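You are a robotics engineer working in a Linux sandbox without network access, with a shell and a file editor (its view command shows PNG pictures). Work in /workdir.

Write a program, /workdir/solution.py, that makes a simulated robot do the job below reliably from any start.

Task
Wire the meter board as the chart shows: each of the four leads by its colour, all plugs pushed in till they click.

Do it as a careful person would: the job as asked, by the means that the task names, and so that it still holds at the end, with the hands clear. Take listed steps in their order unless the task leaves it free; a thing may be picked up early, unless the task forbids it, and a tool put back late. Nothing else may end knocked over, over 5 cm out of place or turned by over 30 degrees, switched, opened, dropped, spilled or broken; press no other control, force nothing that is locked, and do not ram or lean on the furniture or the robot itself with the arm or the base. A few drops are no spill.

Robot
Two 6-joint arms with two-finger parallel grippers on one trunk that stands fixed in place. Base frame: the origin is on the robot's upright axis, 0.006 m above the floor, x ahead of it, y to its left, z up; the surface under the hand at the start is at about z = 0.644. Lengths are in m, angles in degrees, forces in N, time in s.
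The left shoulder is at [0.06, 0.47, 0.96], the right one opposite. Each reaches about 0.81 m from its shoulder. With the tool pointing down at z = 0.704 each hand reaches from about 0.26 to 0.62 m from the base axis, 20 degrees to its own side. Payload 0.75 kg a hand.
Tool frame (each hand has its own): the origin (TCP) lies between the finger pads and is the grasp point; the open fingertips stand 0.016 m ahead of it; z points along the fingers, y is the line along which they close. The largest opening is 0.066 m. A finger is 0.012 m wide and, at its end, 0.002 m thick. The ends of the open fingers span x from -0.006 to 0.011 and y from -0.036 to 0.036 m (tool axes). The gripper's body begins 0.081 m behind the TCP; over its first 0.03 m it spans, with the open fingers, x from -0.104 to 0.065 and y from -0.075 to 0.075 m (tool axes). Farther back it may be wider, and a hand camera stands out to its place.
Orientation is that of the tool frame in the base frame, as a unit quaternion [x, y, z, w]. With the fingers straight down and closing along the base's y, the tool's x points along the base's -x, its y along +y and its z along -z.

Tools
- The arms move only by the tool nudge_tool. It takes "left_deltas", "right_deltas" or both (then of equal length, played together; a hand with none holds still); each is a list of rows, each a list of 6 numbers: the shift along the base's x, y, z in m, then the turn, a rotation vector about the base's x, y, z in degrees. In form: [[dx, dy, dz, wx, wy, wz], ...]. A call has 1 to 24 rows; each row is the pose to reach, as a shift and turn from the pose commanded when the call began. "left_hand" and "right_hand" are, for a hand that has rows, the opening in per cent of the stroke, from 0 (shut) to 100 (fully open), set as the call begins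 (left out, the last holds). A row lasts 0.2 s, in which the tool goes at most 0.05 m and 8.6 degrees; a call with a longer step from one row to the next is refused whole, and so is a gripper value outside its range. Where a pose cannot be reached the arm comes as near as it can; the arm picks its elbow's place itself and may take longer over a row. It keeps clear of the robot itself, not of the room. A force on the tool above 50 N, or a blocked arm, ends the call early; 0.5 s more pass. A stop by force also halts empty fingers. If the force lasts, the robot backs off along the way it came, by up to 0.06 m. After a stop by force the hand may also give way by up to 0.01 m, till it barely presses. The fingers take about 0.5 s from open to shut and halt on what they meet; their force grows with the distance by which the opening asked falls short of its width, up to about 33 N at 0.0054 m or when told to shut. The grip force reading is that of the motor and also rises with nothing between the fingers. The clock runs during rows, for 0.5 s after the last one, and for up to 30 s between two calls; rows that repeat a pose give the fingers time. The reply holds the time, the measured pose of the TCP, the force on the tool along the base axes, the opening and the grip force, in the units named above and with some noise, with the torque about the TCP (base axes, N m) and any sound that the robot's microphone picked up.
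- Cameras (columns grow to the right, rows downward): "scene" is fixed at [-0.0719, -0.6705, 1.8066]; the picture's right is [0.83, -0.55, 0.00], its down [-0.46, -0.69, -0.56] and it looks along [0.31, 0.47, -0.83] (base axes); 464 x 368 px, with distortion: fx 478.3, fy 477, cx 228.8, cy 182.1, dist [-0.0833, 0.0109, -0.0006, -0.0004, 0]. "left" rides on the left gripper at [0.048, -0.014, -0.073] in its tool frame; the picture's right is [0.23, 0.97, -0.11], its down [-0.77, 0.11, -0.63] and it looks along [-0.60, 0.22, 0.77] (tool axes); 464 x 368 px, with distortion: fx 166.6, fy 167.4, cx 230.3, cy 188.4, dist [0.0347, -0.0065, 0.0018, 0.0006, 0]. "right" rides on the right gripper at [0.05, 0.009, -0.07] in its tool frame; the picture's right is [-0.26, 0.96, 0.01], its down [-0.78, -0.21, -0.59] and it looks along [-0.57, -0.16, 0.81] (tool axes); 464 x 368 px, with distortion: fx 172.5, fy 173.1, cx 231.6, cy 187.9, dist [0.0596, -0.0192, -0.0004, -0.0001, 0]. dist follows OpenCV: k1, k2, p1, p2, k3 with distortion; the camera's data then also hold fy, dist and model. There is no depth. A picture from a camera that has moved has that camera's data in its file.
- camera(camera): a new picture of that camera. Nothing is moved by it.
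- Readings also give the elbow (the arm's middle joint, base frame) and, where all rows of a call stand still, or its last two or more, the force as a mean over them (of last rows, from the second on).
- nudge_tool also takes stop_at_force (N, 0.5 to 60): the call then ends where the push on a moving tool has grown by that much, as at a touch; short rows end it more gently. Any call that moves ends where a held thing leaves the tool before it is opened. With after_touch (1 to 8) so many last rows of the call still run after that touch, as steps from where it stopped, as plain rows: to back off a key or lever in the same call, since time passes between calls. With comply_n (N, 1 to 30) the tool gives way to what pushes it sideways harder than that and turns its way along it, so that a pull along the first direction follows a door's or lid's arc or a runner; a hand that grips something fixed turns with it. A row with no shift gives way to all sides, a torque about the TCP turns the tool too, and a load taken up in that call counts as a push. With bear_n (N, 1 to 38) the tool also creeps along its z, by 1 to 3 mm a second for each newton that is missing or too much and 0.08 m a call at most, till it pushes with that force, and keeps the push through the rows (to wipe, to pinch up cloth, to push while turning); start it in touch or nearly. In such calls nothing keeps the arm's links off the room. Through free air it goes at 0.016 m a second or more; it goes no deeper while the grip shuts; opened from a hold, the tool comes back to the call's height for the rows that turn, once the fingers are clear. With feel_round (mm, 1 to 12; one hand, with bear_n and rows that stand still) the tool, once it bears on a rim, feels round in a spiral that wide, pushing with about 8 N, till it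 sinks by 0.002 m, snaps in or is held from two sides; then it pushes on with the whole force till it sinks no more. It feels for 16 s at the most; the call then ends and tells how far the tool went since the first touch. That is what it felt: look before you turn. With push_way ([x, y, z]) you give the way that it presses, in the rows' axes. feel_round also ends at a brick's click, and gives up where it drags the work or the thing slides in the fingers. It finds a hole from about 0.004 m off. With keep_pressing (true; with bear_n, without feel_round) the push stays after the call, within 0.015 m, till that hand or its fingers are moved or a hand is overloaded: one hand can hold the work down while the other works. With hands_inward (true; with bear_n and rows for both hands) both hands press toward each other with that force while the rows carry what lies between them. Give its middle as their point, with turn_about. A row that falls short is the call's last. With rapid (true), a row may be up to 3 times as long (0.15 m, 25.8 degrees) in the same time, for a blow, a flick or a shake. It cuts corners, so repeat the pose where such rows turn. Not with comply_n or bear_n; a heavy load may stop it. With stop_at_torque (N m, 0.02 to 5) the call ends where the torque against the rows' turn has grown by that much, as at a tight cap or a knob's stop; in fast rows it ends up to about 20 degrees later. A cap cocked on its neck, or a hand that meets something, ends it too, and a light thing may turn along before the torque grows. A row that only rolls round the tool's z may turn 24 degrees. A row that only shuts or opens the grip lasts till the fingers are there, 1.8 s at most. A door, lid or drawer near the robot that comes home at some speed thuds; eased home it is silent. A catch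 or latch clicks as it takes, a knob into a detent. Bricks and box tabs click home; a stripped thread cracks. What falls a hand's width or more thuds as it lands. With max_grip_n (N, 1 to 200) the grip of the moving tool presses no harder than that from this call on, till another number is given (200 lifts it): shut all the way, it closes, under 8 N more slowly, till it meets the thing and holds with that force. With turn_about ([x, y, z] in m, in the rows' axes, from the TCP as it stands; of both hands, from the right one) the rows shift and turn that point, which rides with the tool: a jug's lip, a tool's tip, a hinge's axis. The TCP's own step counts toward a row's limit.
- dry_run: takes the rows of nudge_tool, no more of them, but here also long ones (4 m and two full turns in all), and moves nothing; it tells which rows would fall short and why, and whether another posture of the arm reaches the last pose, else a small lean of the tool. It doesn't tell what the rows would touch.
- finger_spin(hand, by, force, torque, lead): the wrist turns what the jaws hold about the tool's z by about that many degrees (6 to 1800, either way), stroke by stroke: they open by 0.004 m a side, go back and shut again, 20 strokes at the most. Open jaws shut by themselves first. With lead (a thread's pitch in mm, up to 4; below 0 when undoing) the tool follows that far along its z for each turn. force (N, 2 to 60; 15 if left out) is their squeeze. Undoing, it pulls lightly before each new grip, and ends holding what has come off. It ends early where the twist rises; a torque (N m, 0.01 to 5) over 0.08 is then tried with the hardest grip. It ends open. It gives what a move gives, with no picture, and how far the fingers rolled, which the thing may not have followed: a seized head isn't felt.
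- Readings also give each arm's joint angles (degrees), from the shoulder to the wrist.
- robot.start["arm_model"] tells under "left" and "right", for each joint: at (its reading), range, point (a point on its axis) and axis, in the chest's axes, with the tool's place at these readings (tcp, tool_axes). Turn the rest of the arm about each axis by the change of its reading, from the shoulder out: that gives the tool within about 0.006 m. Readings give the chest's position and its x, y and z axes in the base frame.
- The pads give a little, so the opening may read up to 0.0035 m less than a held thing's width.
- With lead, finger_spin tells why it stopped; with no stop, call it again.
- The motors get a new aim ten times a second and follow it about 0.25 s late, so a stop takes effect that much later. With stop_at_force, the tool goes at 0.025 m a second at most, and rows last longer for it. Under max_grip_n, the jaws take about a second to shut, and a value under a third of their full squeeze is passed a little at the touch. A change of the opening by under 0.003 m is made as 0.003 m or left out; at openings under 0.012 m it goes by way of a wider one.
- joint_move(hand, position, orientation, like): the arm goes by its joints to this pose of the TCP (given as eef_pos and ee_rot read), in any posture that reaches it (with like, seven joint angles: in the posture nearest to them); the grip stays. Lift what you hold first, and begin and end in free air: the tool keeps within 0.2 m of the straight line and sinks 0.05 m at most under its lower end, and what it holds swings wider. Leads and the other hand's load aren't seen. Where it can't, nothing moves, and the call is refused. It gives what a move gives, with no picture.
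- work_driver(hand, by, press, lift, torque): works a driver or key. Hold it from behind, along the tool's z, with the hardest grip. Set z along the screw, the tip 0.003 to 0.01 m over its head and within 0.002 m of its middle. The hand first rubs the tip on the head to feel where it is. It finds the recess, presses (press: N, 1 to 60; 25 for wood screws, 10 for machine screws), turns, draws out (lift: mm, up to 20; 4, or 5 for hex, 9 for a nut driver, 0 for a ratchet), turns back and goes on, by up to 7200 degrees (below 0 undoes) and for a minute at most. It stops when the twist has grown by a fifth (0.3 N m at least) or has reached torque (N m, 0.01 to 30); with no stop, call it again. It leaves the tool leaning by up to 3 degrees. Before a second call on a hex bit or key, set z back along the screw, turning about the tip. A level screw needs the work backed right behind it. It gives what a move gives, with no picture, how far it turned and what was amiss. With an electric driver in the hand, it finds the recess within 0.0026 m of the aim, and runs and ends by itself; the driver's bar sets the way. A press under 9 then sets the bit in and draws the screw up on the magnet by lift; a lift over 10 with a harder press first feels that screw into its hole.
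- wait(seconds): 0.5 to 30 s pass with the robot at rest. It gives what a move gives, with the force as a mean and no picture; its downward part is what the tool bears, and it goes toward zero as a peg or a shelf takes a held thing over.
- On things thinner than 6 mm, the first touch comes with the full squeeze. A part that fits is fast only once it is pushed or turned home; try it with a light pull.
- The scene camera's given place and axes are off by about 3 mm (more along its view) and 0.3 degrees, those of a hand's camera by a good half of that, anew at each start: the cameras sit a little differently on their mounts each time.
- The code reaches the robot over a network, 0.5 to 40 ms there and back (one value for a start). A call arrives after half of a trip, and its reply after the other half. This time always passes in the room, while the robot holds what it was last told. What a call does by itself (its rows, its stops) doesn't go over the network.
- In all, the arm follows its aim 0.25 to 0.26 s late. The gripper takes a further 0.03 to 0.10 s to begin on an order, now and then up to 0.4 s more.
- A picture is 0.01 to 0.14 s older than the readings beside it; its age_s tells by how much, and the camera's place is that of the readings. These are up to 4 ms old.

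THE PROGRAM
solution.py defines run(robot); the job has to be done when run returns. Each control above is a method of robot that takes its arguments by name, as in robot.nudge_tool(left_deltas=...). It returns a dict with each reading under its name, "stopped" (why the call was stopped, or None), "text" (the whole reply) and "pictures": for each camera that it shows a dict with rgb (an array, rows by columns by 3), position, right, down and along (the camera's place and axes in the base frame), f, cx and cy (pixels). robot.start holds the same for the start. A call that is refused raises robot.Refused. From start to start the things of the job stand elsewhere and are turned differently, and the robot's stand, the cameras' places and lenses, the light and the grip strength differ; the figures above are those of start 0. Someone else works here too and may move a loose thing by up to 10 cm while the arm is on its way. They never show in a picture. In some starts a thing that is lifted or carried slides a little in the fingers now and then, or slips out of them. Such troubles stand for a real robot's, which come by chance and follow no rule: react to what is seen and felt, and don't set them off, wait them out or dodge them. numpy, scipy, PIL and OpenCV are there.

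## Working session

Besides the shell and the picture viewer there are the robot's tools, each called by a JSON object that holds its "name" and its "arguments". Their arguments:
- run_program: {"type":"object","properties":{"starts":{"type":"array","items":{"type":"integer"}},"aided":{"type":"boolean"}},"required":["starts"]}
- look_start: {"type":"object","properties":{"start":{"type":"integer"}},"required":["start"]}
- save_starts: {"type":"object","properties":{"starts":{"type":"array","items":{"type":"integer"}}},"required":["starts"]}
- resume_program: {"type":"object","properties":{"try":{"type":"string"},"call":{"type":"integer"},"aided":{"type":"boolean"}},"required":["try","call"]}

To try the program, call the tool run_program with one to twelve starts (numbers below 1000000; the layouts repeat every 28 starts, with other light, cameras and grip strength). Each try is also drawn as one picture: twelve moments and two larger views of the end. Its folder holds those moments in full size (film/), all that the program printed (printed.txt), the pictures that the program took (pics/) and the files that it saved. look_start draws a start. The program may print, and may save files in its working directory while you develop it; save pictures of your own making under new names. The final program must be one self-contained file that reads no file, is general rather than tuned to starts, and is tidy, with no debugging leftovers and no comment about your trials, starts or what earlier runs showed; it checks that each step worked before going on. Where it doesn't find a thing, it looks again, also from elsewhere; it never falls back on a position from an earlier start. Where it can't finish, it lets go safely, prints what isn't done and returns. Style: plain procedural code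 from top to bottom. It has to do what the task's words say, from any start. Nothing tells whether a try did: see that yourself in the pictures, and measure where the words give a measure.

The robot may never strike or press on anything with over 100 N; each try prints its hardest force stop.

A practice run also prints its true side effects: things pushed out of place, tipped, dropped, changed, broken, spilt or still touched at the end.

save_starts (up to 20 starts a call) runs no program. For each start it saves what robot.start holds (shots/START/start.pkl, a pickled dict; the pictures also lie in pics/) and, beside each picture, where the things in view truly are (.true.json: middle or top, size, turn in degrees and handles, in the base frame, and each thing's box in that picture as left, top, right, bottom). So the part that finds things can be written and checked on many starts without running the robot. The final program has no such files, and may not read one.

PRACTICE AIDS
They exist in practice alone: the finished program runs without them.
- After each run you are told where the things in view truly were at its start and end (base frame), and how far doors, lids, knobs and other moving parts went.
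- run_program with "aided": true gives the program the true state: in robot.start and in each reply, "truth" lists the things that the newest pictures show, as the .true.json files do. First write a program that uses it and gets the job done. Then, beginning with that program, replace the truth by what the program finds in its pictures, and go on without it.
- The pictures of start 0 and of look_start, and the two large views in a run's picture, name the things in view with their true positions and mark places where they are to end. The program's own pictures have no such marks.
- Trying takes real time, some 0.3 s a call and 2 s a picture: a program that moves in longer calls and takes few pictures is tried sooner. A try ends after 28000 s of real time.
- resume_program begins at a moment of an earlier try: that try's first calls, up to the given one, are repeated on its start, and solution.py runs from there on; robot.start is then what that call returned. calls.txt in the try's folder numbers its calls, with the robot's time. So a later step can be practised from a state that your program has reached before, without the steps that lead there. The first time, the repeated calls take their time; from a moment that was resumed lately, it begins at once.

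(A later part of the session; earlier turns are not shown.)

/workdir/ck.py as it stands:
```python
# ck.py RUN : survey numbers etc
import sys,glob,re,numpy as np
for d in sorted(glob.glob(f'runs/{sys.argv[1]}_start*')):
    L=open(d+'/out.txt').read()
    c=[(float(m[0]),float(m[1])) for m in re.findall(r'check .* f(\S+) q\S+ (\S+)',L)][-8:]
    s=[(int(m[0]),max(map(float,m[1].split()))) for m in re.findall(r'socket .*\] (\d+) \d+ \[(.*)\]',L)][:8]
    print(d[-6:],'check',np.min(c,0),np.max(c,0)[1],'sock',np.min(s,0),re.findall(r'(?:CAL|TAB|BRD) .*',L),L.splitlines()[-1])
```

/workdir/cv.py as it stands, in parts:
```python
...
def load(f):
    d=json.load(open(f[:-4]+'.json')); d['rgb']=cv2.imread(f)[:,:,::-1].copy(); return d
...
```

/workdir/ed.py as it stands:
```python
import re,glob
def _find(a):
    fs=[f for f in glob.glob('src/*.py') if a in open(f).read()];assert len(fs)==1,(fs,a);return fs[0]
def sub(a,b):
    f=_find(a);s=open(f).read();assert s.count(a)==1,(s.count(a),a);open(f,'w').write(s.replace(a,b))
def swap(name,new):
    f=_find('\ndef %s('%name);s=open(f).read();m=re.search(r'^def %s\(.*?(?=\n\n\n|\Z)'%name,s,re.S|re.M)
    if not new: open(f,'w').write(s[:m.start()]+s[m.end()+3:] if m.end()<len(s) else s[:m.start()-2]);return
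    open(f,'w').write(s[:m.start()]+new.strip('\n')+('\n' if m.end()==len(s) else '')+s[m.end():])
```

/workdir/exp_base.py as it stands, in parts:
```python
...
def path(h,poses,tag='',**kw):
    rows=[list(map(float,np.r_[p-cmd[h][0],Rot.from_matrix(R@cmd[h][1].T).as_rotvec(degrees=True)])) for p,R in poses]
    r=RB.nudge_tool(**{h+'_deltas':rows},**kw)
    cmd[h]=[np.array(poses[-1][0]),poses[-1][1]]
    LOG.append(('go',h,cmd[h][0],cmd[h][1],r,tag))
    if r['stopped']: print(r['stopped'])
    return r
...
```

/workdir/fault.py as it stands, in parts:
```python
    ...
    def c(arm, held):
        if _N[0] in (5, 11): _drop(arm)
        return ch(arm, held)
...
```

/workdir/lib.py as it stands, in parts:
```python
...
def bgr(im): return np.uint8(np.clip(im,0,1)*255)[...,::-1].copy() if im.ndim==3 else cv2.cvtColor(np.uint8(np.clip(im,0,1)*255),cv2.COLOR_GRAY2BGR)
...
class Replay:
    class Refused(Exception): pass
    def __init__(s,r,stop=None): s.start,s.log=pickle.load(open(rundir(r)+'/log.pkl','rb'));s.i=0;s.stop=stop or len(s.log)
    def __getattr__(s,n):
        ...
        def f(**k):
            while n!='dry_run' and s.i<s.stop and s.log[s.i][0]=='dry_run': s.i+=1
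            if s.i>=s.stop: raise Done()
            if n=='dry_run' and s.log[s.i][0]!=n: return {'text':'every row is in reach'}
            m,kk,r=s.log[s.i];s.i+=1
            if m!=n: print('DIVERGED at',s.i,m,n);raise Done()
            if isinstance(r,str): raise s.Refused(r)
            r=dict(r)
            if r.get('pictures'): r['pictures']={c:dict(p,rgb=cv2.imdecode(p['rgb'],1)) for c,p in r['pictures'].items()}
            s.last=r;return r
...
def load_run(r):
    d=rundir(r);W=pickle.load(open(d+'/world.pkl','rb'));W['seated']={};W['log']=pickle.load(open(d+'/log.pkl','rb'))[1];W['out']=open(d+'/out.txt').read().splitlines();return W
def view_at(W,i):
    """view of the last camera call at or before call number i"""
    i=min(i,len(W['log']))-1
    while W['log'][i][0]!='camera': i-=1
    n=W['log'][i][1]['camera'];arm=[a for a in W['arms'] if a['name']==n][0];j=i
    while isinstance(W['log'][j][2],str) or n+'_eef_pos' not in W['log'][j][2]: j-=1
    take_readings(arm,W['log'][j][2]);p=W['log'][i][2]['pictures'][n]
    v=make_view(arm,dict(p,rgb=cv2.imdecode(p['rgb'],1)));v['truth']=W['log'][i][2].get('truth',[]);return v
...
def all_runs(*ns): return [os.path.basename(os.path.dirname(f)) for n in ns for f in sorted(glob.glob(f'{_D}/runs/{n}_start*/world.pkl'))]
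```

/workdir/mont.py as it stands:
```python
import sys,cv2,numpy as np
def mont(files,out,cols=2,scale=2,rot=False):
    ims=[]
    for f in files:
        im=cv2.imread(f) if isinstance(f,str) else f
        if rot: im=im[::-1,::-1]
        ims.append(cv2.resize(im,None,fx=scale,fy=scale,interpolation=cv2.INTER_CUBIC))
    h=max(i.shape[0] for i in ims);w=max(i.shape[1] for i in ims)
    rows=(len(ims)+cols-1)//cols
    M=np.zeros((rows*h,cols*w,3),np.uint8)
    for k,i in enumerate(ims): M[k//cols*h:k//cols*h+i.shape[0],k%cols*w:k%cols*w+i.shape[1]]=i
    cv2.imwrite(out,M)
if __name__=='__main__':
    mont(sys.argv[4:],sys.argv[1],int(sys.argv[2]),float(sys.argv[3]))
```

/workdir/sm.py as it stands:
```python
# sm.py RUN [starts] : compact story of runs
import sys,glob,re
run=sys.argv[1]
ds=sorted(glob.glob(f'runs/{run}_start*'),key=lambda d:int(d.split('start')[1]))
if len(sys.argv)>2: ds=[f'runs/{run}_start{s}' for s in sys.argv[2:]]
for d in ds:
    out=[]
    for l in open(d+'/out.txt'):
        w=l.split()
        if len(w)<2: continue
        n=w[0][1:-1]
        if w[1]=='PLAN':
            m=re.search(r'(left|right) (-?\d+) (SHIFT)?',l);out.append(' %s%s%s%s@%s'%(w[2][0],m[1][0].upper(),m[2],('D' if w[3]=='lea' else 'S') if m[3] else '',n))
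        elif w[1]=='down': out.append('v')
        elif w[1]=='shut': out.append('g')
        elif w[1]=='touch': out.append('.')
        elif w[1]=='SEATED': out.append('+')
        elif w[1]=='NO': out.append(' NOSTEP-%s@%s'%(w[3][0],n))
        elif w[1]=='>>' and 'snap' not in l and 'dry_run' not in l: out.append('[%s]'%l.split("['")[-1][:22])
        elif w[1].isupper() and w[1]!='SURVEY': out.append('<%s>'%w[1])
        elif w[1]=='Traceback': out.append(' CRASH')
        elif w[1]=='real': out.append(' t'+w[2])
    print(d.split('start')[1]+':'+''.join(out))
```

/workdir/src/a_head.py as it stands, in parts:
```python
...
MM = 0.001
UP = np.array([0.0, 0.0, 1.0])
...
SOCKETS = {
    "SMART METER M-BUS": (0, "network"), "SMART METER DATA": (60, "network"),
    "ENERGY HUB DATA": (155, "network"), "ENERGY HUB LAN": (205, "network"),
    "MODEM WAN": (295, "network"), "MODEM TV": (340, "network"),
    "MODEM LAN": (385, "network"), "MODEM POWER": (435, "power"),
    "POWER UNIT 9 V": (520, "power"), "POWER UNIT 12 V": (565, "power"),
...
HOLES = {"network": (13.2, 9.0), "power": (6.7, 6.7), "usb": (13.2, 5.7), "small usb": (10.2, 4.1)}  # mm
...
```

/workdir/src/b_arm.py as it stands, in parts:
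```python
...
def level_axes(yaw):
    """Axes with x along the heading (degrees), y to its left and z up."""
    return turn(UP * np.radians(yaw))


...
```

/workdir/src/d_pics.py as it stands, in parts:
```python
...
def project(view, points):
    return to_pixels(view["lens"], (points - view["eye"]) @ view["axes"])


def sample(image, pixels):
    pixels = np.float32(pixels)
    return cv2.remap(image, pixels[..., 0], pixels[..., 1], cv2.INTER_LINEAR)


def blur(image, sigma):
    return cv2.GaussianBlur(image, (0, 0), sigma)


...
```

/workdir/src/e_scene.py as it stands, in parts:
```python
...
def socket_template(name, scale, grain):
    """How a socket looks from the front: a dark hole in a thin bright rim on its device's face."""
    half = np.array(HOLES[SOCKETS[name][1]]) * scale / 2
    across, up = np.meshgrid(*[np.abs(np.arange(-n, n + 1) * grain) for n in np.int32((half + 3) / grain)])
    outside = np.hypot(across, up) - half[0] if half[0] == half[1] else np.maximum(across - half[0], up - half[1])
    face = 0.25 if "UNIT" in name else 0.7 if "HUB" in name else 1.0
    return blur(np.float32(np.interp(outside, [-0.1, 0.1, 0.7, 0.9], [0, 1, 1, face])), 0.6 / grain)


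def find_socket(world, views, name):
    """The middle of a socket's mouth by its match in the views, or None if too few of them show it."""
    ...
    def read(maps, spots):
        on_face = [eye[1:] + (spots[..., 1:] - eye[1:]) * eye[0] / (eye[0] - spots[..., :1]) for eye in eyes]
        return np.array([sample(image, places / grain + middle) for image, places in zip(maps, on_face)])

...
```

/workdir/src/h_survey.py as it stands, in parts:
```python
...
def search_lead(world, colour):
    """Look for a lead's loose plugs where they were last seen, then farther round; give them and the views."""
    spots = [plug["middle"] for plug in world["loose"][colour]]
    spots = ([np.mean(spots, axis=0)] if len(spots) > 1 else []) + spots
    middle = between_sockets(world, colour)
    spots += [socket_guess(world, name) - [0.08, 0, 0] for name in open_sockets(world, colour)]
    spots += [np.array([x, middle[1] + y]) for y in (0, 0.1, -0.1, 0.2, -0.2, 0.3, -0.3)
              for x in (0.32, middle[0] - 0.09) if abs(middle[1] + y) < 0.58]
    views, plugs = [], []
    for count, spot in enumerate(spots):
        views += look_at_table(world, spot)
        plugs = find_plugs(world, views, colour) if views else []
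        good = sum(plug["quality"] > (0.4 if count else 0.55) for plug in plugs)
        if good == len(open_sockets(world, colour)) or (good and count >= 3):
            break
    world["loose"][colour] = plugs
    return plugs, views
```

{"name": "run_program", "arguments": {"starts": [41,42,43,44,45,46,47,48], "aided": true}}

```text
start 41: the program ran to its end; ended at 525 s after 538 calls; force stops 0; side effects: none; picture: runs/015_start41/film.png
truly, at the start (base frame, m): yellow patch lead middle [0.315, 0.343, 0.662]; yellow network plug middle [0.426, 0.319, 0.666], turned -128.0 degrees; yellow network plug middle [0.348, 0.229, 0.666], turned -145.0 degrees; blue patch lead middle [0.251, 0.007, 0.664]; blue network plug middle [0.299, 0.11, 0.666], turned -56.0 degrees; blue network plug middle [0.375, 0.004, 0.666], turned -63.0 degrees; red patch lead middle [0.33, 0.002, 0.662]; red power plug middle [0.435, 0.025, 0.666], turned -101.0 degrees; red power plug middle [0.419, -0.059, 0.666], turned -101.0 degrees; purple patch lead middle [0.184, -0.127, 0.661]; purple usb plug middle [0.28, -0.112, 0.665], turned -107.0 degrees; purple small usb plug middle [0.283, -0.162, 0.665], turned -86.0 degrees; wiring chart middle [0.754, -0.048, 0.777], turned -93.0 degrees
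truly, at the end (base frame, m): yellow patch lead middle [0.379, 0.275, 0.678]; yellow network plug middle [0.48, 0.315, 0.695], turned -93.0 degrees; yellow network plug middle [0.476, 0.225, 0.697], turned -93.0 degrees; blue patch lead middle [0.376, 0.1, 0.678]; blue network plug middle [0.473, 0.178, 0.697], turned -92.0 degrees; blue network plug middle [0.465, 0.008, 0.696], turned -93.0 degrees; red patch lead middle [0.362, -0.094, 0.677]; red power plug middle [0.46, -0.039, 0.695], turned -94.0 degrees; red power plug middle [0.454, -0.162, 0.695], turned -93.0 degrees; purple patch lead middle [0.352, -0.248, 0.679]; purple usb plug middle [0.452, -0.205, 0.696], turned -92.0 degrees; purple small usb plug middle [0.445, -0.299, 0.697], turned -93.0 degrees
All four leads are plugged in.

start 42: the program ran to its end; ended at 558 s after 564 calls; force stops 0; side effects: none; picture: runs/015_start42/film.png
truly, at the start (base frame, m): yellow patch lead middle [0.37, 0.294, 0.831]; yellow network plug middle [0.433, 0.358, 0.835], turned -75.0 degrees; yellow network plug middle [0.479, 0.357, 0.835], turned -56.0 degrees; blue patch lead middle [0.319, 0.137, 0.83]; blue network plug middle [0.407, 0.157, 0.835], turned -131.0 degrees; blue network plug middle [0.44, 0.083, 0.835], turned -97.0 degrees; red patch lead middle [0.296, -0.013, 0.83]; red power plug middle [0.415, 0.045, 0.834], turned -85.0 degrees; red power plug middle [0.38, -0.12, 0.834], turned -125.0 degrees; purple patch lead middle [0.409, -0.315, 0.83]; purple usb plug middle [0.499, -0.295, 0.833], turned -109.0 degrees; purple small usb plug middle [0.532, -0.34, 0.833], turned -82.0 degrees
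truly, at the end (base frame, m): yellow patch lead middle [0.422, 0.277, 0.85]; yellow network plug middle [0.525, 0.339, 0.873], turned -86.0 degrees; yellow network plug middle [0.532, 0.241, 0.87], turned -86.0 degrees; blue patch lead middle [0.44, 0.087, 0.848]; blue network plug middle [0.535, 0.189, 0.87], turned -86.0 degrees; blue network plug middle [0.547, 0.004, 0.872], turned -89.0 degrees; red patch lead middle [0.449, -0.123, 0.85]; red power plug middle [0.549, -0.048, 0.872], turned -86.0 degrees; red power plug middle [0.557, -0.183, 0.873], turned -86.0 degrees; purple patch lead middle [0.457, -0.286, 0.849]; purple usb plug middle [0.561, -0.229, 0.873], turned -86.0 degrees; purple small usb plug middle [0.564, -0.333, 0.868], turned -86.0 degrees; food tin middle [0.7, -0.481, 0.891], turned 153.0 degrees
All four leads are plugged in.

start 43: the program ran to its end; ended at 545 s after 561 calls; force stops 0; side effects: none; picture: runs/015_start43/film.png
truly, at the start (base frame, m): yellow patch lead middle [0.379, 0.23, 0.723]; yellow network plug middle [0.461, 0.336, 0.727], turned -64.0 degrees; yellow network plug middle [0.506, 0.197, 0.727], turned -71.0 degrees; blue patch lead middle [0.372, 0.111, 0.723]; blue network plug middle [0.477, 0.037, 0.727], turned -83.0 degrees; blue network plug middle [0.404, 0.044, 0.727], turned -125.0 degrees; red patch lead middle [0.409, -0.163, 0.723]; red power plug middle [0.464, -0.042, 0.727], turned -52.0 degrees; red power plug middle [0.519, -0.144, 0.727], turned -43.0 degrees; purple patch lead middle [0.341, -0.263, 0.723]; purple usb plug middle [0.485, -0.282, 0.726], turned -132.0 degrees; purple small usb plug middle [0.376, -0.354, 0.726], turned -129.0 degrees
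truly, at the end (base frame, m): yellow patch lead middle [0.415, 0.233, 0.74]; yellow network plug middle [0.525, 0.283, 0.758], turned -90.0 degrees; yellow network plug middle [0.526, 0.182, 0.761], turned -90.0 degrees; blue patch lead middle [0.428, 0.047, 0.738]; blue network plug middle [0.526, 0.129, 0.761], turned -88.0 degrees; blue network plug middle [0.527, -0.059, 0.759], turned -91.0 degrees; red patch lead middle [0.418, -0.181, 0.739]; red power plug middle [0.525, -0.112, 0.758], turned -90.0 degrees; red power plug middle [0.525, -0.249, 0.759], turned -89.0 degrees; purple patch lead middle [0.423, -0.368, 0.74]; purple usb plug middle [0.525, -0.296, 0.758], turned -91.0 degrees; purple small usb plug middle [0.525, -0.402, 0.762], turned -90.0 degrees; food carton middle [0.477, 0.566, 0.813], turned -61.0 degrees
All four leads are plugged in.

start 44: the program ran to its end; ended at 553 s after 572 calls; force stops 0; side effects: none; picture: runs/015_start44/film.png
truly, at the start (base frame, m): yellow patch lead middle [0.279, 0.328, 0.747]; yellow network plug middle [0.359, 0.378, 0.751], turned -89.0 degrees; yellow network plug middle [0.395, 0.316, 0.751], turned -77.0 degrees; blue patch lead middle [0.325, 0.047, 0.747]; blue network plug middle [0.402, 0.12, 0.751], turned -59.0 degrees; blue network plug middle [0.44, 0.026, 0.751], turned -87.0 degrees; red patch lead middle [0.282, -0.018, 0.749]; red power plug middle [0.36, -0.062, 0.751], turned -161.0 degrees; red power plug middle [0.343, -0.099, 0.751], turned -114.0 degrees; purple patch lead middle [0.25, -0.263, 0.747]; purple usb plug middle [0.354, -0.254, 0.75], turned -135.0 degrees; purple small usb plug middle [0.321, -0.342, 0.75], turned -103.0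 degrees; wiring chart middle [0.754, -0.016, 0.871], turned -94.0 degrees
truly, at the end (base frame, m): yellow patch lead middle [0.401, 0.284, 0.764]; yellow network plug middle [0.503, 0.321, 0.785], turned -94.0 degrees; yellow network plug middle [0.496, 0.232, 0.783], turned -94.0 degrees; blue patch lead middle [0.394, 0.109, 0.764]; blue network plug middle [0.492, 0.185, 0.783], turned -94.0 degrees; blue network plug middle [0.478, 0.016, 0.785], turned -95.0 degrees; red patch lead middle [0.373, -0.085, 0.766]; red power plug middle [0.472, -0.031, 0.786], turned -95.0 degrees; red power plug middle [0.463, -0.153, 0.786], turned -94.0 degrees; purple patch lead middle [0.363, -0.241, 0.764]; purple usb plug middle [0.46, -0.195, 0.785], turned -95.0 degrees; purple small usb plug middle [0.455, -0.29, 0.784], turned -95.0 degrees
All four leads are plugged in.

start 45: the program ran to its end; ended at 516 s after 559 calls; force stops 0; side effects: none; picture: runs/015_start45/film.png
truly, at the start (base frame, m): yellow patch lead middle [0.245, 0.239, 0.637]; yellow network plug middle [0.328, 0.326, 0.641], turned -72.0 degrees; yellow network plug middle [0.351, 0.188, 0.641], turned -86.0 degrees; blue patch lead middle [0.312, 0.109, 0.637]; blue network plug middle [0.41, 0.146, 0.641], turned -96.0 degrees; blue network plug middle [0.408, 0.042, 0.641], turned -106.0 degrees; red patch lead middle [0.31, -0.154, 0.637]; red power plug middle [0.395, -0.091, 0.641], turned -77.0 degrees; red power plug middle [0.414, -0.172, 0.641], turned -77.0 degrees; purple patch lead middle [0.224, -0.113, 0.637]; purple usb plug middle [0.327, -0.045, 0.64], turned -94.0 degrees; purple small usb plug middle [0.292, -0.229, 0.64], turned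 -131.0 degrees; wiring chart middle [0.675, 0.075, 0.758], turned -84.0 degrees; detergent beaker middle [0.774, -0.237, 0.686], turned -72.0 degrees
truly, at the end (base frame, m): yellow patch lead middle [0.318, 0.257, 0.652]; yellow network plug middle [0.409, 0.314, 0.669], turned -83.0 degrees; yellow network plug middle [0.419, 0.227, 0.671], turned -82.0 degrees; blue patch lead middle [0.344, 0.089, 0.652]; blue network plug middle [0.425, 0.181, 0.671], turned -83.0 degrees; blue network plug middle [0.444, 0.017, 0.669], turned -84.0 degrees; red patch lead middle [0.362, -0.099, 0.651]; red power plug middle [0.448, -0.029, 0.669], turned -83.0 degrees; red power plug middle [0.462, -0.148, 0.668], turned -84.0 degrees; purple patch lead middle [0.375, -0.246, 0.653]; purple usb plug middle [0.467, -0.189, 0.669], turned -83.0 degrees; purple small usb plug middle [0.471, -0.282, 0.671], turned -83.0 degrees
All four leads are plugged in.

start 46: the program ran to its end; ended at 542 s after 532 calls; force stops 0; side effects: none; picture: runs/015_start46/film.png
truly, at the start (base frame, m): yellow patch lead middle [0.237, 0.219, 0.651]; yellow network plug middle [0.346, 0.166, 0.655], turned -136.0 degrees; yellow network plug middle [0.264, 0.122, 0.655], turned -130.0 degrees; blue patch lead middle [0.217, -0.058, 0.651]; blue network plug middle [0.295, -0.004, 0.655], turned -96.0 degrees; blue network plug middle [0.318, -0.034, 0.655], turned -51.0 degrees; red patch lead middle [0.351, -0.117, 0.651]; red power plug middle [0.451, -0.109, 0.654], turned -105.0 degrees; red power plug middle [0.448, -0.163, 0.654], turned -104.0 degrees; purple patch lead middle [0.312, -0.262, 0.651]; purple usb plug middle [0.419, -0.277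, 0.653], turned -150.0 degrees; purple small usb plug middle [0.337, -0.389, 0.653], turned -147.0 degrees; toilet roll middle [0.733, -0.371, 0.695], turned 161.0 degrees; wiring chart middle [0.73, -0.016, 0.768], turned -85.0 degrees
truly, at the end (base frame, m): yellow patch lead middle [0.334, 0.19, 0.666]; yellow network plug middle [0.429, 0.242, 0.683], turned -86.0 degrees; yellow network plug middle [0.438, 0.152, 0.686], turned -85.0 degrees; blue patch lead middle [0.356, 0.008, 0.666]; blue network plug middle [0.442, 0.104, 0.685], turned -84.0 degrees; blue network plug middle [0.457, -0.067, 0.683], turned -87.0 degrees; red patch lead middle [0.37, -0.188, 0.666]; red power plug middle [0.461, -0.115, 0.683], turned -84.0 degrees; red power plug middle [0.472, -0.238, 0.683], turned -85.0 degrees; purple patch lead middle [0.379, -0.339, 0.666]; purple usb plug middle [0.475, -0.281, 0.683], turned -86.0 degrees; purple small usb plug middle [0.479, -0.377, 0.684], turned -85.0 degrees
All four leads are plugged in.

start 47: the program ran to its end; ended at 564 s after 576 calls; force stops 0; side effects: none; picture: runs/015_start47/film.png
truly, at the start (base frame, m): yellow patch lead middle [0.313, 0.356, 0.795]; yellow network plug middle [0.409, 0.459, 0.799], turned -72.0 degrees; yellow network plug middle [0.418, 0.321, 0.799], turned -57.0 degrees; blue patch lead middle [0.384, 0.159, 0.795]; blue network plug middle [0.487, 0.249, 0.799], turned -71.0 degrees; blue network plug middle [0.496, 0.099, 0.799], turned -86.0 degrees; red patch lead middle [0.402, 0.014, 0.795]; red power plug middle [0.525, 0.051, 0.799], turned -90.0 degrees; red power plug middle [0.495, -0.051, 0.799], turned -100.0 degrees; purple patch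 lead middle [0.392, -0.295, 0.795]; purple usb plug middle [0.459, -0.168, 0.798], turned -41.0 degrees; purple small usb plug middle [0.495, -0.309, 0.798], turned -40.0 degrees
truly, at the end (base frame, m): yellow patch lead middle [0.441, 0.347, 0.812]; yellow network plug middle [0.55, 0.397, 0.834], turned -90.0 degrees; yellow network plug middle [0.548, 0.298, 0.833], turned -90.0 degrees; blue patch lead middle [0.446, 0.156, 0.813]; blue network plug middle [0.548, 0.247, 0.834], turned -90.0 degrees; blue network plug middle [0.546, 0.061, 0.834], turned -92.0 degrees; red patch lead middle [0.439, -0.057, 0.814]; red power plug middle [0.544, 0.009, 0.834], turned -91.0 degrees; red power plug middle [0.542, -0.125, 0.835], turned -91.0 degrees; purple patch lead middle [0.44, -0.22, 0.813]; purple usb plug middle [0.542, -0.172, 0.834], turned -90.0 degrees; purple small usb plug middle [0.546, -0.275, 0.834], turned -90.0 degrees; food tin middle [0.521, 0.619, 0.847], turned -24.0 degrees
All four leads are plugged in.

start 48: the program ran to its end; ended at 574 s after 560 calls; force stops 0; side effects: none; picture: runs/015_start48/film.png
truly, at the start (base frame, m): yellow patch lead middle [0.368, 0.341, 0.761]; yellow network plug middle [0.433, 0.443, 0.765], turned -66.0 degrees; yellow network plug middle [0.489, 0.314, 0.765], turned -78.0 degrees; blue patch lead middle [0.366, 0.221, 0.761]; blue network plug middle [0.487, 0.201, 0.765], turned -120.0 degrees; blue network plug middle [0.401, 0.118, 0.765], turned -151.0 degrees; red patch lead middle [0.317, 0.037, 0.761]; red power plug middle [0.402, 0.057, 0.764], turned -111.0 degrees; red power plug middle [0.43, 0.005, 0.764], turned -92.0 degrees; purple patch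 lead middle [0.301, -0.08, 0.761]; purple usb plug middle [0.403, -0.121, 0.763], turned -136.0 degrees; purple small usb plug middle [0.363, -0.138, 0.763], turned -100.0 degrees
truly, at the end (base frame, m): yellow patch lead middle [0.429, 0.308, 0.778]; yellow network plug middle [0.533, 0.349, 0.799], turned -95.0 degrees; yellow network plug middle [0.525, 0.259, 0.797], turned -95.0 degrees; blue patch lead middle [0.421, 0.128, 0.777]; blue network plug middle [0.521, 0.211, 0.797], turned -94.0 degrees; blue network plug middle [0.506, 0.04, 0.8], turned -95.0 degrees; red patch lead middle [0.399, -0.063, 0.779]; red power plug middle [0.499, -0.007, 0.8], turned -95.0 degrees; red power plug middle [0.49, -0.131, 0.799], turned -95.0 degrees; purple patch lead middle [0.388, -0.218, 0.779]; purple usb plug middle [0.486, -0.174, 0.8], turned -95.0 degrees; purple small usb plug middle [0.481, -0.269, 0.796], turned -95.0 degrees; food tin middle [0.618, -0.409, 0.811], turned 168.0 degrees
All four leads are plugged in.
```

```bash
cd /workdir && python3 sm.py 015; python3 ck.py 015
```

```text
41: yL7@108vg.+ yL7@135vg<FAULT><SLIPPED><LOST> yL12@166vg.+ pR7@194vg...+ pR7@234vg<FAULT><SLIPPED><LOST> pR12@264vg..+ rR22@298vg<FAULT><SLIPPED><LOST> rR17@329vg.+ rR32@361vg.<FAULT><SLIPPED>v<AGAIN> bL17@412vg.+ bL27@455vg<FAULT><SLIPPED><LOST> bL32@486vg.+ t522
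42: rR22@110vg.+ rR32@151vg<FAULT><SLIPPED><LOST> rR37@181vg.+ pR22@210vvg.<FAULT><SLIPPED>v<AGAIN> pR22@263vg<FAULT><SLIPPED><LOST> pR32@293vg.+ bL22@324vvvg<FAULT><SLIPPED><LOST> bL17@356vg.+ bL47@384vg..<FAULT><SLIPPED>vv<AGAIN> yL22@441vvg.+ yL22@469vg<FAULT><SLIPPED><LOST> yL17@500vg..+ t540
43: yL27@108vg.+ yL17@137vg<FAULT><SLIPPED><LOST> yL12@180vvg.+ pR32@212vg.<FAULT><SLIPPED>v<AGAIN> pR12@263vg<FAULT><SLIPPED><LOST> pR17@293vg.+ rR22@320vg<FAULT><SLIPPED><LOST> rR17@351vvg.+ rR10D@383vvg rR17@400vvg.<FAULT><SLIPPED>v<AGAIN> bL22@452vvg.+ bL20S@484vg bR22@506vg.+ t530
44: yL17@108vg...+ yL17@155vvg<FAULT><SLIPPED><LOST> yL12@187vg.....+ bL27@247vg.<FAULT><SLIPPED>vvv<AGAIN> bL22@300vg<FAULT><SLIPPED><LOST> bL42@330vg.+ pR22@362vg<FAULT><SLIPPED><LOST> pR17@392vg.+ pR17@421vg..+ rR22@456vg.+ rR22@486vg<FAULT><SLIPPED><LOST> rR27@517vg.+ t570
45: yL27@108vg..+ yL17@142vg<FAULT><SLIPPED><LOST> yL22@172vg.+ bL27@205vg.<FAULT><SLIPPED>v<AGAIN> bL27@257vg<FAULT><SLIPPED><LOST> bL32@288vg.+ pR12@319vg<FAULT><SLIPPED><LOST> pR7@349vvg.....+ pR12@411vg..+ rR22@446vg.+ rR12@475vg<FAULT><SLIPPED><LOST> rR27@505vg.+ t553
46: yL7@108vg.+ yL0S@142vg<FAULT> yL7@170vg..+ pR27@208vg.<FAULT><SLIPPED>vv<AGAIN> pR12@254vg<FAULT><SLIPPED><LOST> pR12@285vg.+ rR37@310vg<FAULT><SLIPPED><LOST> rR17@340vg.+ rR17@367vg.<FAULT><SLIPPED>v<AGAIN> bL22@416vvg.+ bR17@449vg<FAULT><SLIPPED><LOST> bR37@479vg.+ t520
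47: pR32@110vg.+ pR22@137vg<FAULT><SLIPPED><LOST> pR17@168vg.+ rL42@198vvg.<FAULT><SLIPPED><LOST> rR27@242vg<FAULT><SLIPPED><LOST> rR32@272vg.+ rR47@306vvg<FAULT><SLIPPED><LOST> rR42@348vvg.+ bL32@379vg.<FAULT><SLIPPED>vv<AGAIN> bL22@426vg.+ yL22@455vg<FAULT><SLIPPED><LOST> yL17@492vg.+ yL17@522vg.+ t551
48: pR22@110vg..+ pR17@144vg<FAULT><SLIPPED><LOST> pR22@174vg.+ rR27@204vvvg.<FAULT><SLIPPED>v<AGAIN> rR32@256vvg<FAULT><SLIPPED><LOST> rR37@288vg.+ bL22@317vg<FAULT><SLIPPED><LOST> bL17@348vg.+ bL22@377vg.<FAULT><SLIPPED>v<AGAIN> yL17@428vg.+ yL10D@455vvg yL12@475vg<FAULT><SLIPPED><LOST> yL17@508vg.+ t558
tart41 check [ 0.98 -0.8 ] 1.3 sock [2.   0.84] ['CAL 0.7 816', 'TAB 0.68', 'CAL 0.7 2151', 'TAB 0.74', 'BRD 0.56', 'CAL 0.62 8417'] [538] real 522 cpu 42 MB 445
tart42 check [ 0.99 -0.8 ] 1.5 sock [2.   0.79] ['CAL 0.73 795', 'TAB 0.54', 'CAL 0.71 2467', 'TAB 0.8', 'BRD 0.49', 'CAL 0.58 8886'] [564] real 540 cpu 45 MB 396
tart43 check [ 0.99 -0.6 ] 1.0 sock [2.  0.7] ['CAL 0.83 688', 'TAB 0.72', 'CAL 0.79 2211', 'TAB 0.8', 'BRD 0.47', 'CAL 0.7 7437'] [561] real 530 cpu 49 MB 490
tart44 check [ 0.98 -0.7 ] 1.5 sock [3.   0.88] ['CAL 0.71 814', 'TAB 0.61', 'CAL 0.69 2528', 'TAB 0.72', 'BRD 0.58', 'CAL 0.6 9843'] [572] real 570 cpu 44 MB 409
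tart45 check [0.98 0.  ] 1.5 sock [3.   0.85] ['CAL 0.73 702', 'TAB 0.63', 'CAL 0.67 1966', 'TAB 0.74', 'BRD 0.59', 'CAL 0.55 7447'] [559] real 553 cpu 41 MB 395
tart46 check [0.98 0.1 ] 1.6 sock [2.   0.74] ['CAL 0.72 658', 'TAB 0.63', 'CAL 0.68 1867', 'TAB 0.74', 'BRD 0.54', 'CAL 0.62 7174'] [532] real 520 cpu 45 MB 372
tart47 check [ 0.97 -1.1 ] 1.7 sock [2.   0.79] ['CAL 0.77 636', 'TAB 0.65', 'CAL 0.76 1951', 'TAB 0.77', 'BRD 0.5', 'CAL 0.67 7242'] [576] real 551 cpu 47 MB 411
tart48 check [ 0.97 -0.4 ] 1.7 sock [2.  0.8] ['CAL 0.71 701', 'TAB 0.63', 'CAL 0.69 2016', 'TAB 0.76', 'BRD 0.51', 'CAL 0.63 7589'] [560] real 558 cpu 65 MB 499
```

```bash
cd /workdir && cat > t14.py <<'E'
import glob,re,numpy as np
R=[]
for f in glob.glob('runs/01[1-9]_start*/out.txt'):
    for m in re.findall(r'socket (.*?) \[.*\] (\d+) \d+ \[(.*)\]',open(f).read())[:8]:
        s=sorted(map(float,m[2].split()))[::-1]+[0];R.append((s[1],s[0],m[0],f.split('/')[1]))
for r in sorted(R)[:14]: print(r)
print(len(R))
E
python3 t14.py; cat > t15.py <<'E'
from lib import *
ims=[]
for s in range(28):
    ds=[d for d in sorted(glob.glob('runs/01*_start*')) if int(d.split('start')[1])%28==s and os.path.exists(d+'/log.pkl')]
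    log=pickle.load(open(ds[-1]+'/log.pkl','rb'))[1];best=(0,None)
    T=[t for n,k,r in log if not isinstance(r,str) for t in r.get('truth',[]) if t['name']=='wiring chart']
    for n,k,r in log[:330]:
        if n!='camera': continue
        p=r['pictures'][k['camera']];im=cv2.imdecode(p['rgb'],1)[::-1,::-1,::-1];c=im[:150,100:370];h=cv2.cvtColor(c,cv2.COLOR_BGR2HSV)
        g=c.mean(2).astype('f4');txt=(cv2.morphologyEx(g,cv2.MORPH_BLACKHAT,np.ones((5,5)))>35)&(cv2.dilate(g,np.ones((5,5)))>150)
        if txt.sum()>best[0]: best=(txt.sum(),c.copy())
    cv2.putText(best[1],str(s),(2,145),0,.5,(0,255,0));ims.append(best[1])
mont(ims,'v/a.png',6,1.0)
E
python3 t15.py
```

```text
(0, 0.51, 'MODEM POWER', '012_start10')
(0.0, 0.98, 'MODEM POWER', '011_start10')
(0.52, 0.53, 'POWER UNIT 12 V', '012_start14')
(0.53, 0.58, 'POWER UNIT 12 V', '012_start10')
(0.54, 0.65, 'POWER UNIT 12 V', '011_start10')
(0.58, 0.64, 'POWER UNIT 12 V', '013_start10')
(0.59, 0.69, 'POWER UNIT 12 V', '012_start18')
(0.6, 0.63, 'POWER UNIT 12 V', '013_start24')
(0.61, 0.72, 'POWER UNIT 12 V', '011_start5')
(0.64, 0.66, 'POWER UNIT 12 V', '011_start3')
(0.64, 0.69, 'POWER UNIT USB', '012_start14')
(0.66, 0.67, 'POWER UNIT USB', '013_start10')
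(0.66, 0.7, 'POWER UNIT 12 V', '014_start5')
(0.67, 0.71, 'POWER UNIT 12 V', '011_start12')
368
```

View /workdir/v/a.png

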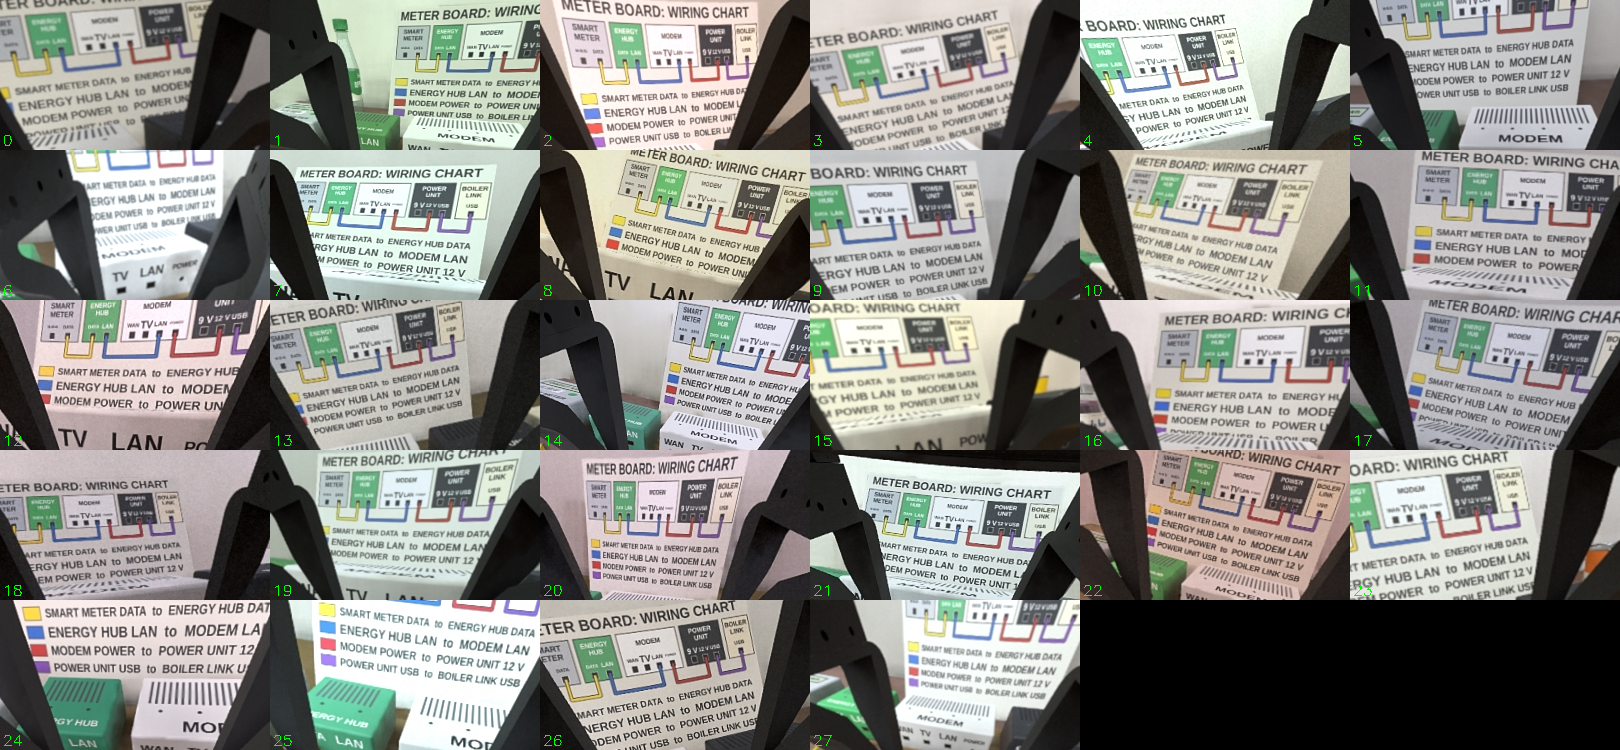

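```bash
cd /workdir && cat > t16.py <<'E'
from lib import *
ims=[]
def tm(name,scale,face,bl,rim=0.8):
    grain=.25;half=np.array(HOLES[SOCKETS[name][1]])*scale/2
    across,up=np.meshgrid(*[np.abs(np.arange(-n,n+1)*grain) for n in np.int32((half+3)/grain)])
    o=np.hypot(across,up)-half[0] if half[0]==half[1] else np.maximum(across-half[0],up-half[1])
    return blur(np.float32(np.interp(o,[-.1,.1,rim-.1,rim+.1],[0,1,1,face])),bl/grain)
for r in('012_14','012_10','013_24','012_18','013_22','015_43'):
    W=load_run(r);n=int([l for l in W['out'] if 'SURVEY' in l][0].split(']')[0][1:])
    vs=[view_at(W,i+1) for i in range(40,n) if W['log'][i][0]=='camera' and W['log'][i][1]['camera']=='right']
    for name in('POWER UNIT 12 V','POWER UNIT USB'):
        m=W['mouths'][name,'right'];ax=level_axes(W['board']['yaw']);st=np.arange(-60,61)*.25*MM;face=m+st[:,None,None]*UP+st[:,None]*ax[:,1]
        g=sorted([v for v in vs if sample(v['clear'],project(v,face[35:85,35:85])).min()>.9],key=lambda v:np.linalg.norm(v['eye']-m))[:3]
        for v in (g*3)[:3]:
            p=sample(v['grey'],project(v,face));ims.append(bgr(p[::-1,::-1]/p[30:90,30:90].max()))
        for v in g[:2]:
            p=sample(v['grey'],project(v,face))
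            print(r,name[-4:],int(np.linalg.norm(v['eye']-m)*1000),np.array([cv2.matchTemplate(p,tm(name,W['board']['scale'],f,b),cv2.TM_CCOEFF_NORMED).max() for b in(.6,.9) for f in(.05,.12,.25,.5,1)]))
mont(ims,'v/a.png',12,1)
E
python3 t16.py
```

```text
Traceback (most recent call last):
  File "/workdir/t16.py", line 12, in <module>
    m=W['mouths'][name,'right'];ax=level_axes(W['board']['yaw']);st=np.arange(-60,61)*.25*MM;face=m+st[:,None,None]*UP+st[:,None]*ax[:,1]
                                                                                                  ~^~~~~~~~~~~~~~~~~~~
TypeError: unsupported operand type(s) for +: 'NoneType' and 'float'
```

View /workdir/v/a.png

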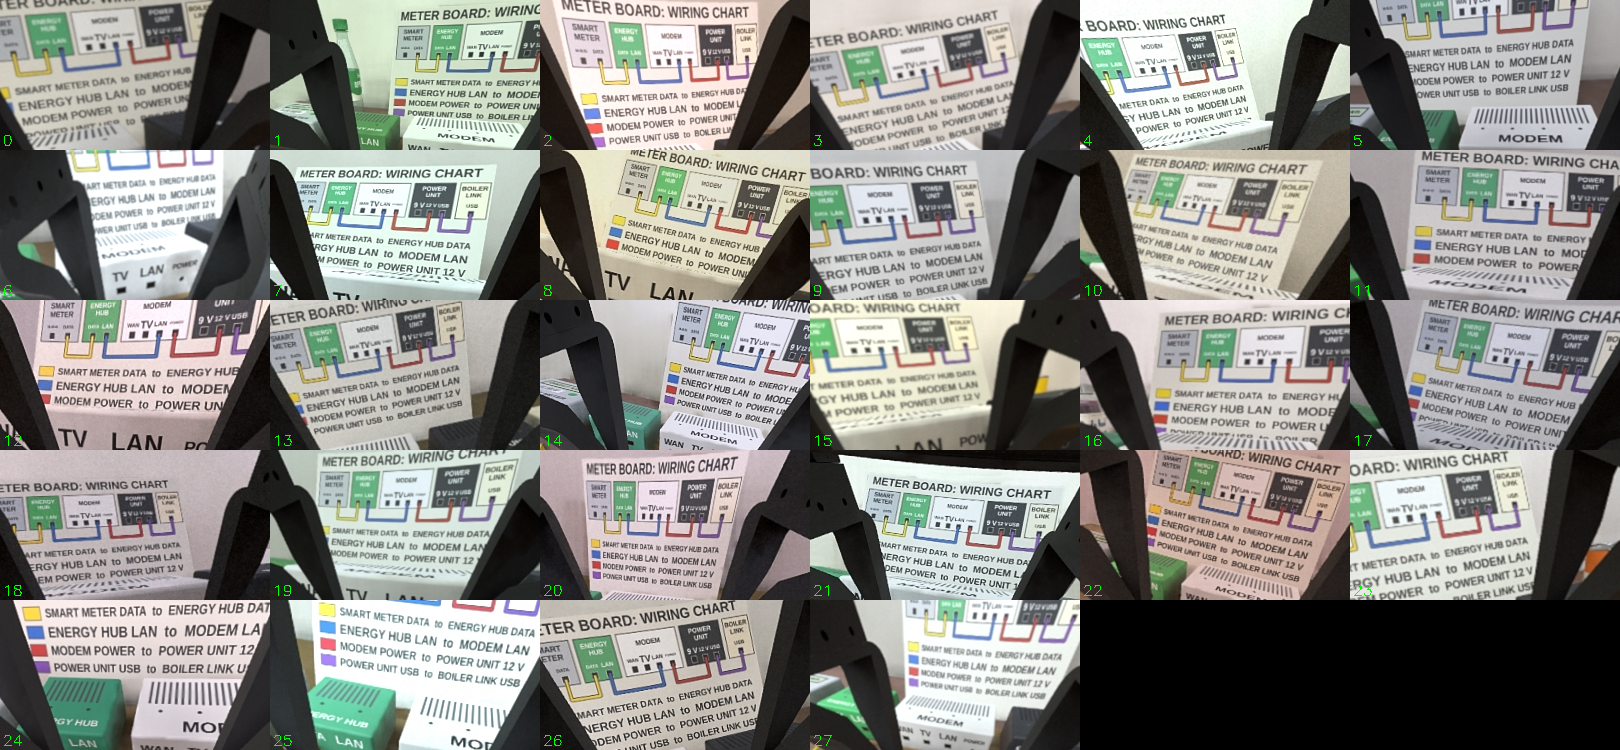

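```bash
cd /workdir && sed -i "s/m=W\['mouths'\]\[name,'right'\];/m=W['mouths'][name,'right'];m=socket_guess(W,name) if m is None else m;/" t16.py && python3 t16.py; grep "socket POWER" runs/012_start14/out.txt
```

```text
012_14 12 V 146 [0.79 0.72 0.51 0.24 0.31 0.87 0.79 0.51 0.26 0.32]
012_14 12 V 185 [0.73 0.69 0.55 0.36 0.43 0.83 0.79 0.59 0.39 0.43]
012_14  USB 142 [0.84 0.81 0.7  0.42 0.44 0.93 0.88 0.7  0.38 0.45]
012_14  USB 157 [0.79 0.77 0.69 0.45 0.46 0.88 0.85 0.71 0.43 0.48]
012_10 12 V 135 [0.86 0.82 0.65 0.24 0.3  0.94 0.89 0.66 0.24 0.32]
012_10 12 V 180 [0.75 0.72 0.57 0.32 0.36 0.86 0.82 0.6  0.35 0.36]
012_10  USB 134 [0.84 0.85 0.8  0.59 0.46 0.92 0.92 0.81 0.56 0.47]
012_10  USB 149 [0.83 0.84 0.79 0.58 0.4  0.91 0.91 0.81 0.56 0.41]
013_24 12 V 129 [0.87 0.81 0.61 0.26 0.3  0.92 0.85 0.59 0.25 0.32]
013_24 12 V 182 [0.72 0.65 0.45 0.39 0.45 0.8  0.73 0.46 0.4  0.46]
013_24  USB 129 [0.86 0.82 0.68 0.35 0.37 0.91 0.85 0.64 0.31 0.39]
013_24  USB 139 [0.83 0.78 0.63 0.34 0.4  0.89 0.82 0.61 0.36 0.41]
012_18 12 V 135 [0.92 0.85 0.62 0.25 0.31 0.93 0.85 0.55 0.26 0.32]
012_18 12 V 184 [0.9  0.86 0.72 0.3  0.3  0.94 0.92 0.72 0.25 0.32]
012_18  USB 138 [0.94 0.89 0.73 0.37 0.39 0.93 0.86 0.64 0.37 0.38]
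012_18  USB 148 [0.95 0.92 0.8  0.47 0.33 0.96 0.92 0.74 0.39 0.33]
013_22 12 V 135 [0.83 0.76 0.56 0.25 0.34 0.81 0.75 0.49 0.25 0.36]
013_22 12 V 179 [0.84 0.85 0.79 0.49 0.36 0.87 0.89 0.81 0.42 0.37]
013_22  USB 134 [0.94 0.95 0.89 0.64 0.35 0.93 0.94 0.84 0.56 0.37]
013_22  USB 143 [0.91 0.88 0.76 0.45 0.52 0.91 0.88 0.71 0.47 0.54]
015_43 12 V 132 [0.91 0.86 0.67 0.24 0.28 0.97 0.91 0.66 0.24 0.29]
015_43 12 V 176 [0.82 0.8  0.68 0.32 0.33 0.91 0.89 0.71 0.27 0.34]
015_43  USB 128 [0.88 0.86 0.74 0.46 0.4  0.93 0.89 0.72 0.4  0.42]
015_43  USB 176 [0.79 0.81 0.79 0.62 0.44 0.88 0.89 0.82 0.6  0.46]
[104] socket POWER UNIT 12 V [2.55 0.23 0.5 ] 2 3 [ 0.    0.48  0.52  0.53  0.   -0.  ]
[104] socket POWER UNIT USB [2.85 0.15 0.4 ] 4 4 [ 0.64  0.   -0.    0.69  0.57  0.64]
[143] socket POWER UNIT 12 V [ 1.   -0.07  0.75] 3 6 [0.   0.49 0.6  0.52 0.39 0.55]
```

```bash
cd /workdir && cat > e1.py <<'E'
from ed import *
sub('face = 0.25 if "UNIT"','face = 0.07 if "UNIT"')
sub('[0, 1, 1, face])), 0.6 / grain)','[0, 1, 1, face])), 0.8 / grain)')
sub('abs(middle[1] + y) < 0.58','abs(middle[1] + y) < 0.49')
E
python3 e1.py; cat > t17.py <<'E'
from lib import *
import lib
S=[];lib.P=lambda *a:S.append(a);R=[]
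for r in all_runs('012','013','014','015'):
    W=load_run(r);n=int([l for l in W['out'] if 'SURVEY' in l][0].split(']')[0][1:])
    vs=[view_at(W,i+1) for i in range(30,n) if W['log'][i][0]=='camera']
    for (name,a),m in W['mouths'].items():
        f=find_socket(W,[v for v in vs if v['arm']['name']==a],name);s=sorted(S[-1][-1])[::-1]+[0]
        d=(f-m)*1000 if f is not None and m is not None else np.full(3,np.nan);R.append((*np.abs(d),s[1]))
        if not np.abs(d).max()<1 or s[1]<.7: print(r,name,d,f is None,m is None,np.array(s[:3]),flush=True)
print(np.nanpercentile(R,[1,50,99],axis=0))
E
OMP_NUM_THREADS=1 python3 t17.py
```

```text
012_start10 SMART METER DATA [-1.48 -0.14  0.75] False False [0.99 0.96 0.93]
012_start10 ENERGY HUB LAN [-1.41 -0.06  1.  ] False False [0.95 0.95 0.94]
012_start10 MODEM LAN [nan nan nan] True True [0.99 0.99 0.  ]
012_start10 MODEM POWER [nan nan nan] True True [0.53 0.  ]
012_start14 POWER UNIT 12 V [nan nan nan] False True [0.83 0.81 0.77]
013_start10 MODEM LAN [nan nan nan] True True [0.99 0.99 0.  ]
013_start15 ENERGY HUB LAN [-1.3  -0.22  0.8 ] False False [0.99 0.98 0.  ]
013_start15 BOILER LINK USB [nan nan nan] True True [0.99 0.99 0.  ]
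013_start23 SMART METER DATA [nan nan nan] True True [0.99 0.98 0.  ]
013_start26 ENERGY HUB DATA [-1.18 -0.26  1.09] False False [0.99 0.98 0.98]
013_start26 ENERGY HUB LAN [nan nan nan] True True [0.99 0.99 0.96]
014_start13 ENERGY HUB LAN [nan nan nan] True True [0.98 0.95 0.95]
015_start41 ENERGY HUB LAN [nan nan nan] True True [0.98 0.97 0.96]
015_start42 POWER UNIT 12 V [nan nan nan] True True [0.91 0.88 0.  ]
015_start43 SMART METER DATA [nan nan nan] True True [0.99 0.97 0.  ]
015_start47 POWER UNIT 12 V [ 1.1  -0.32 -0.51] False False [0.97 0.93 0.  ]
[[0.   0.   0.   0.81]
 [0.13 0.05 0.11 0.98]
 [1.23 0.22 0.77 0.99]]
```

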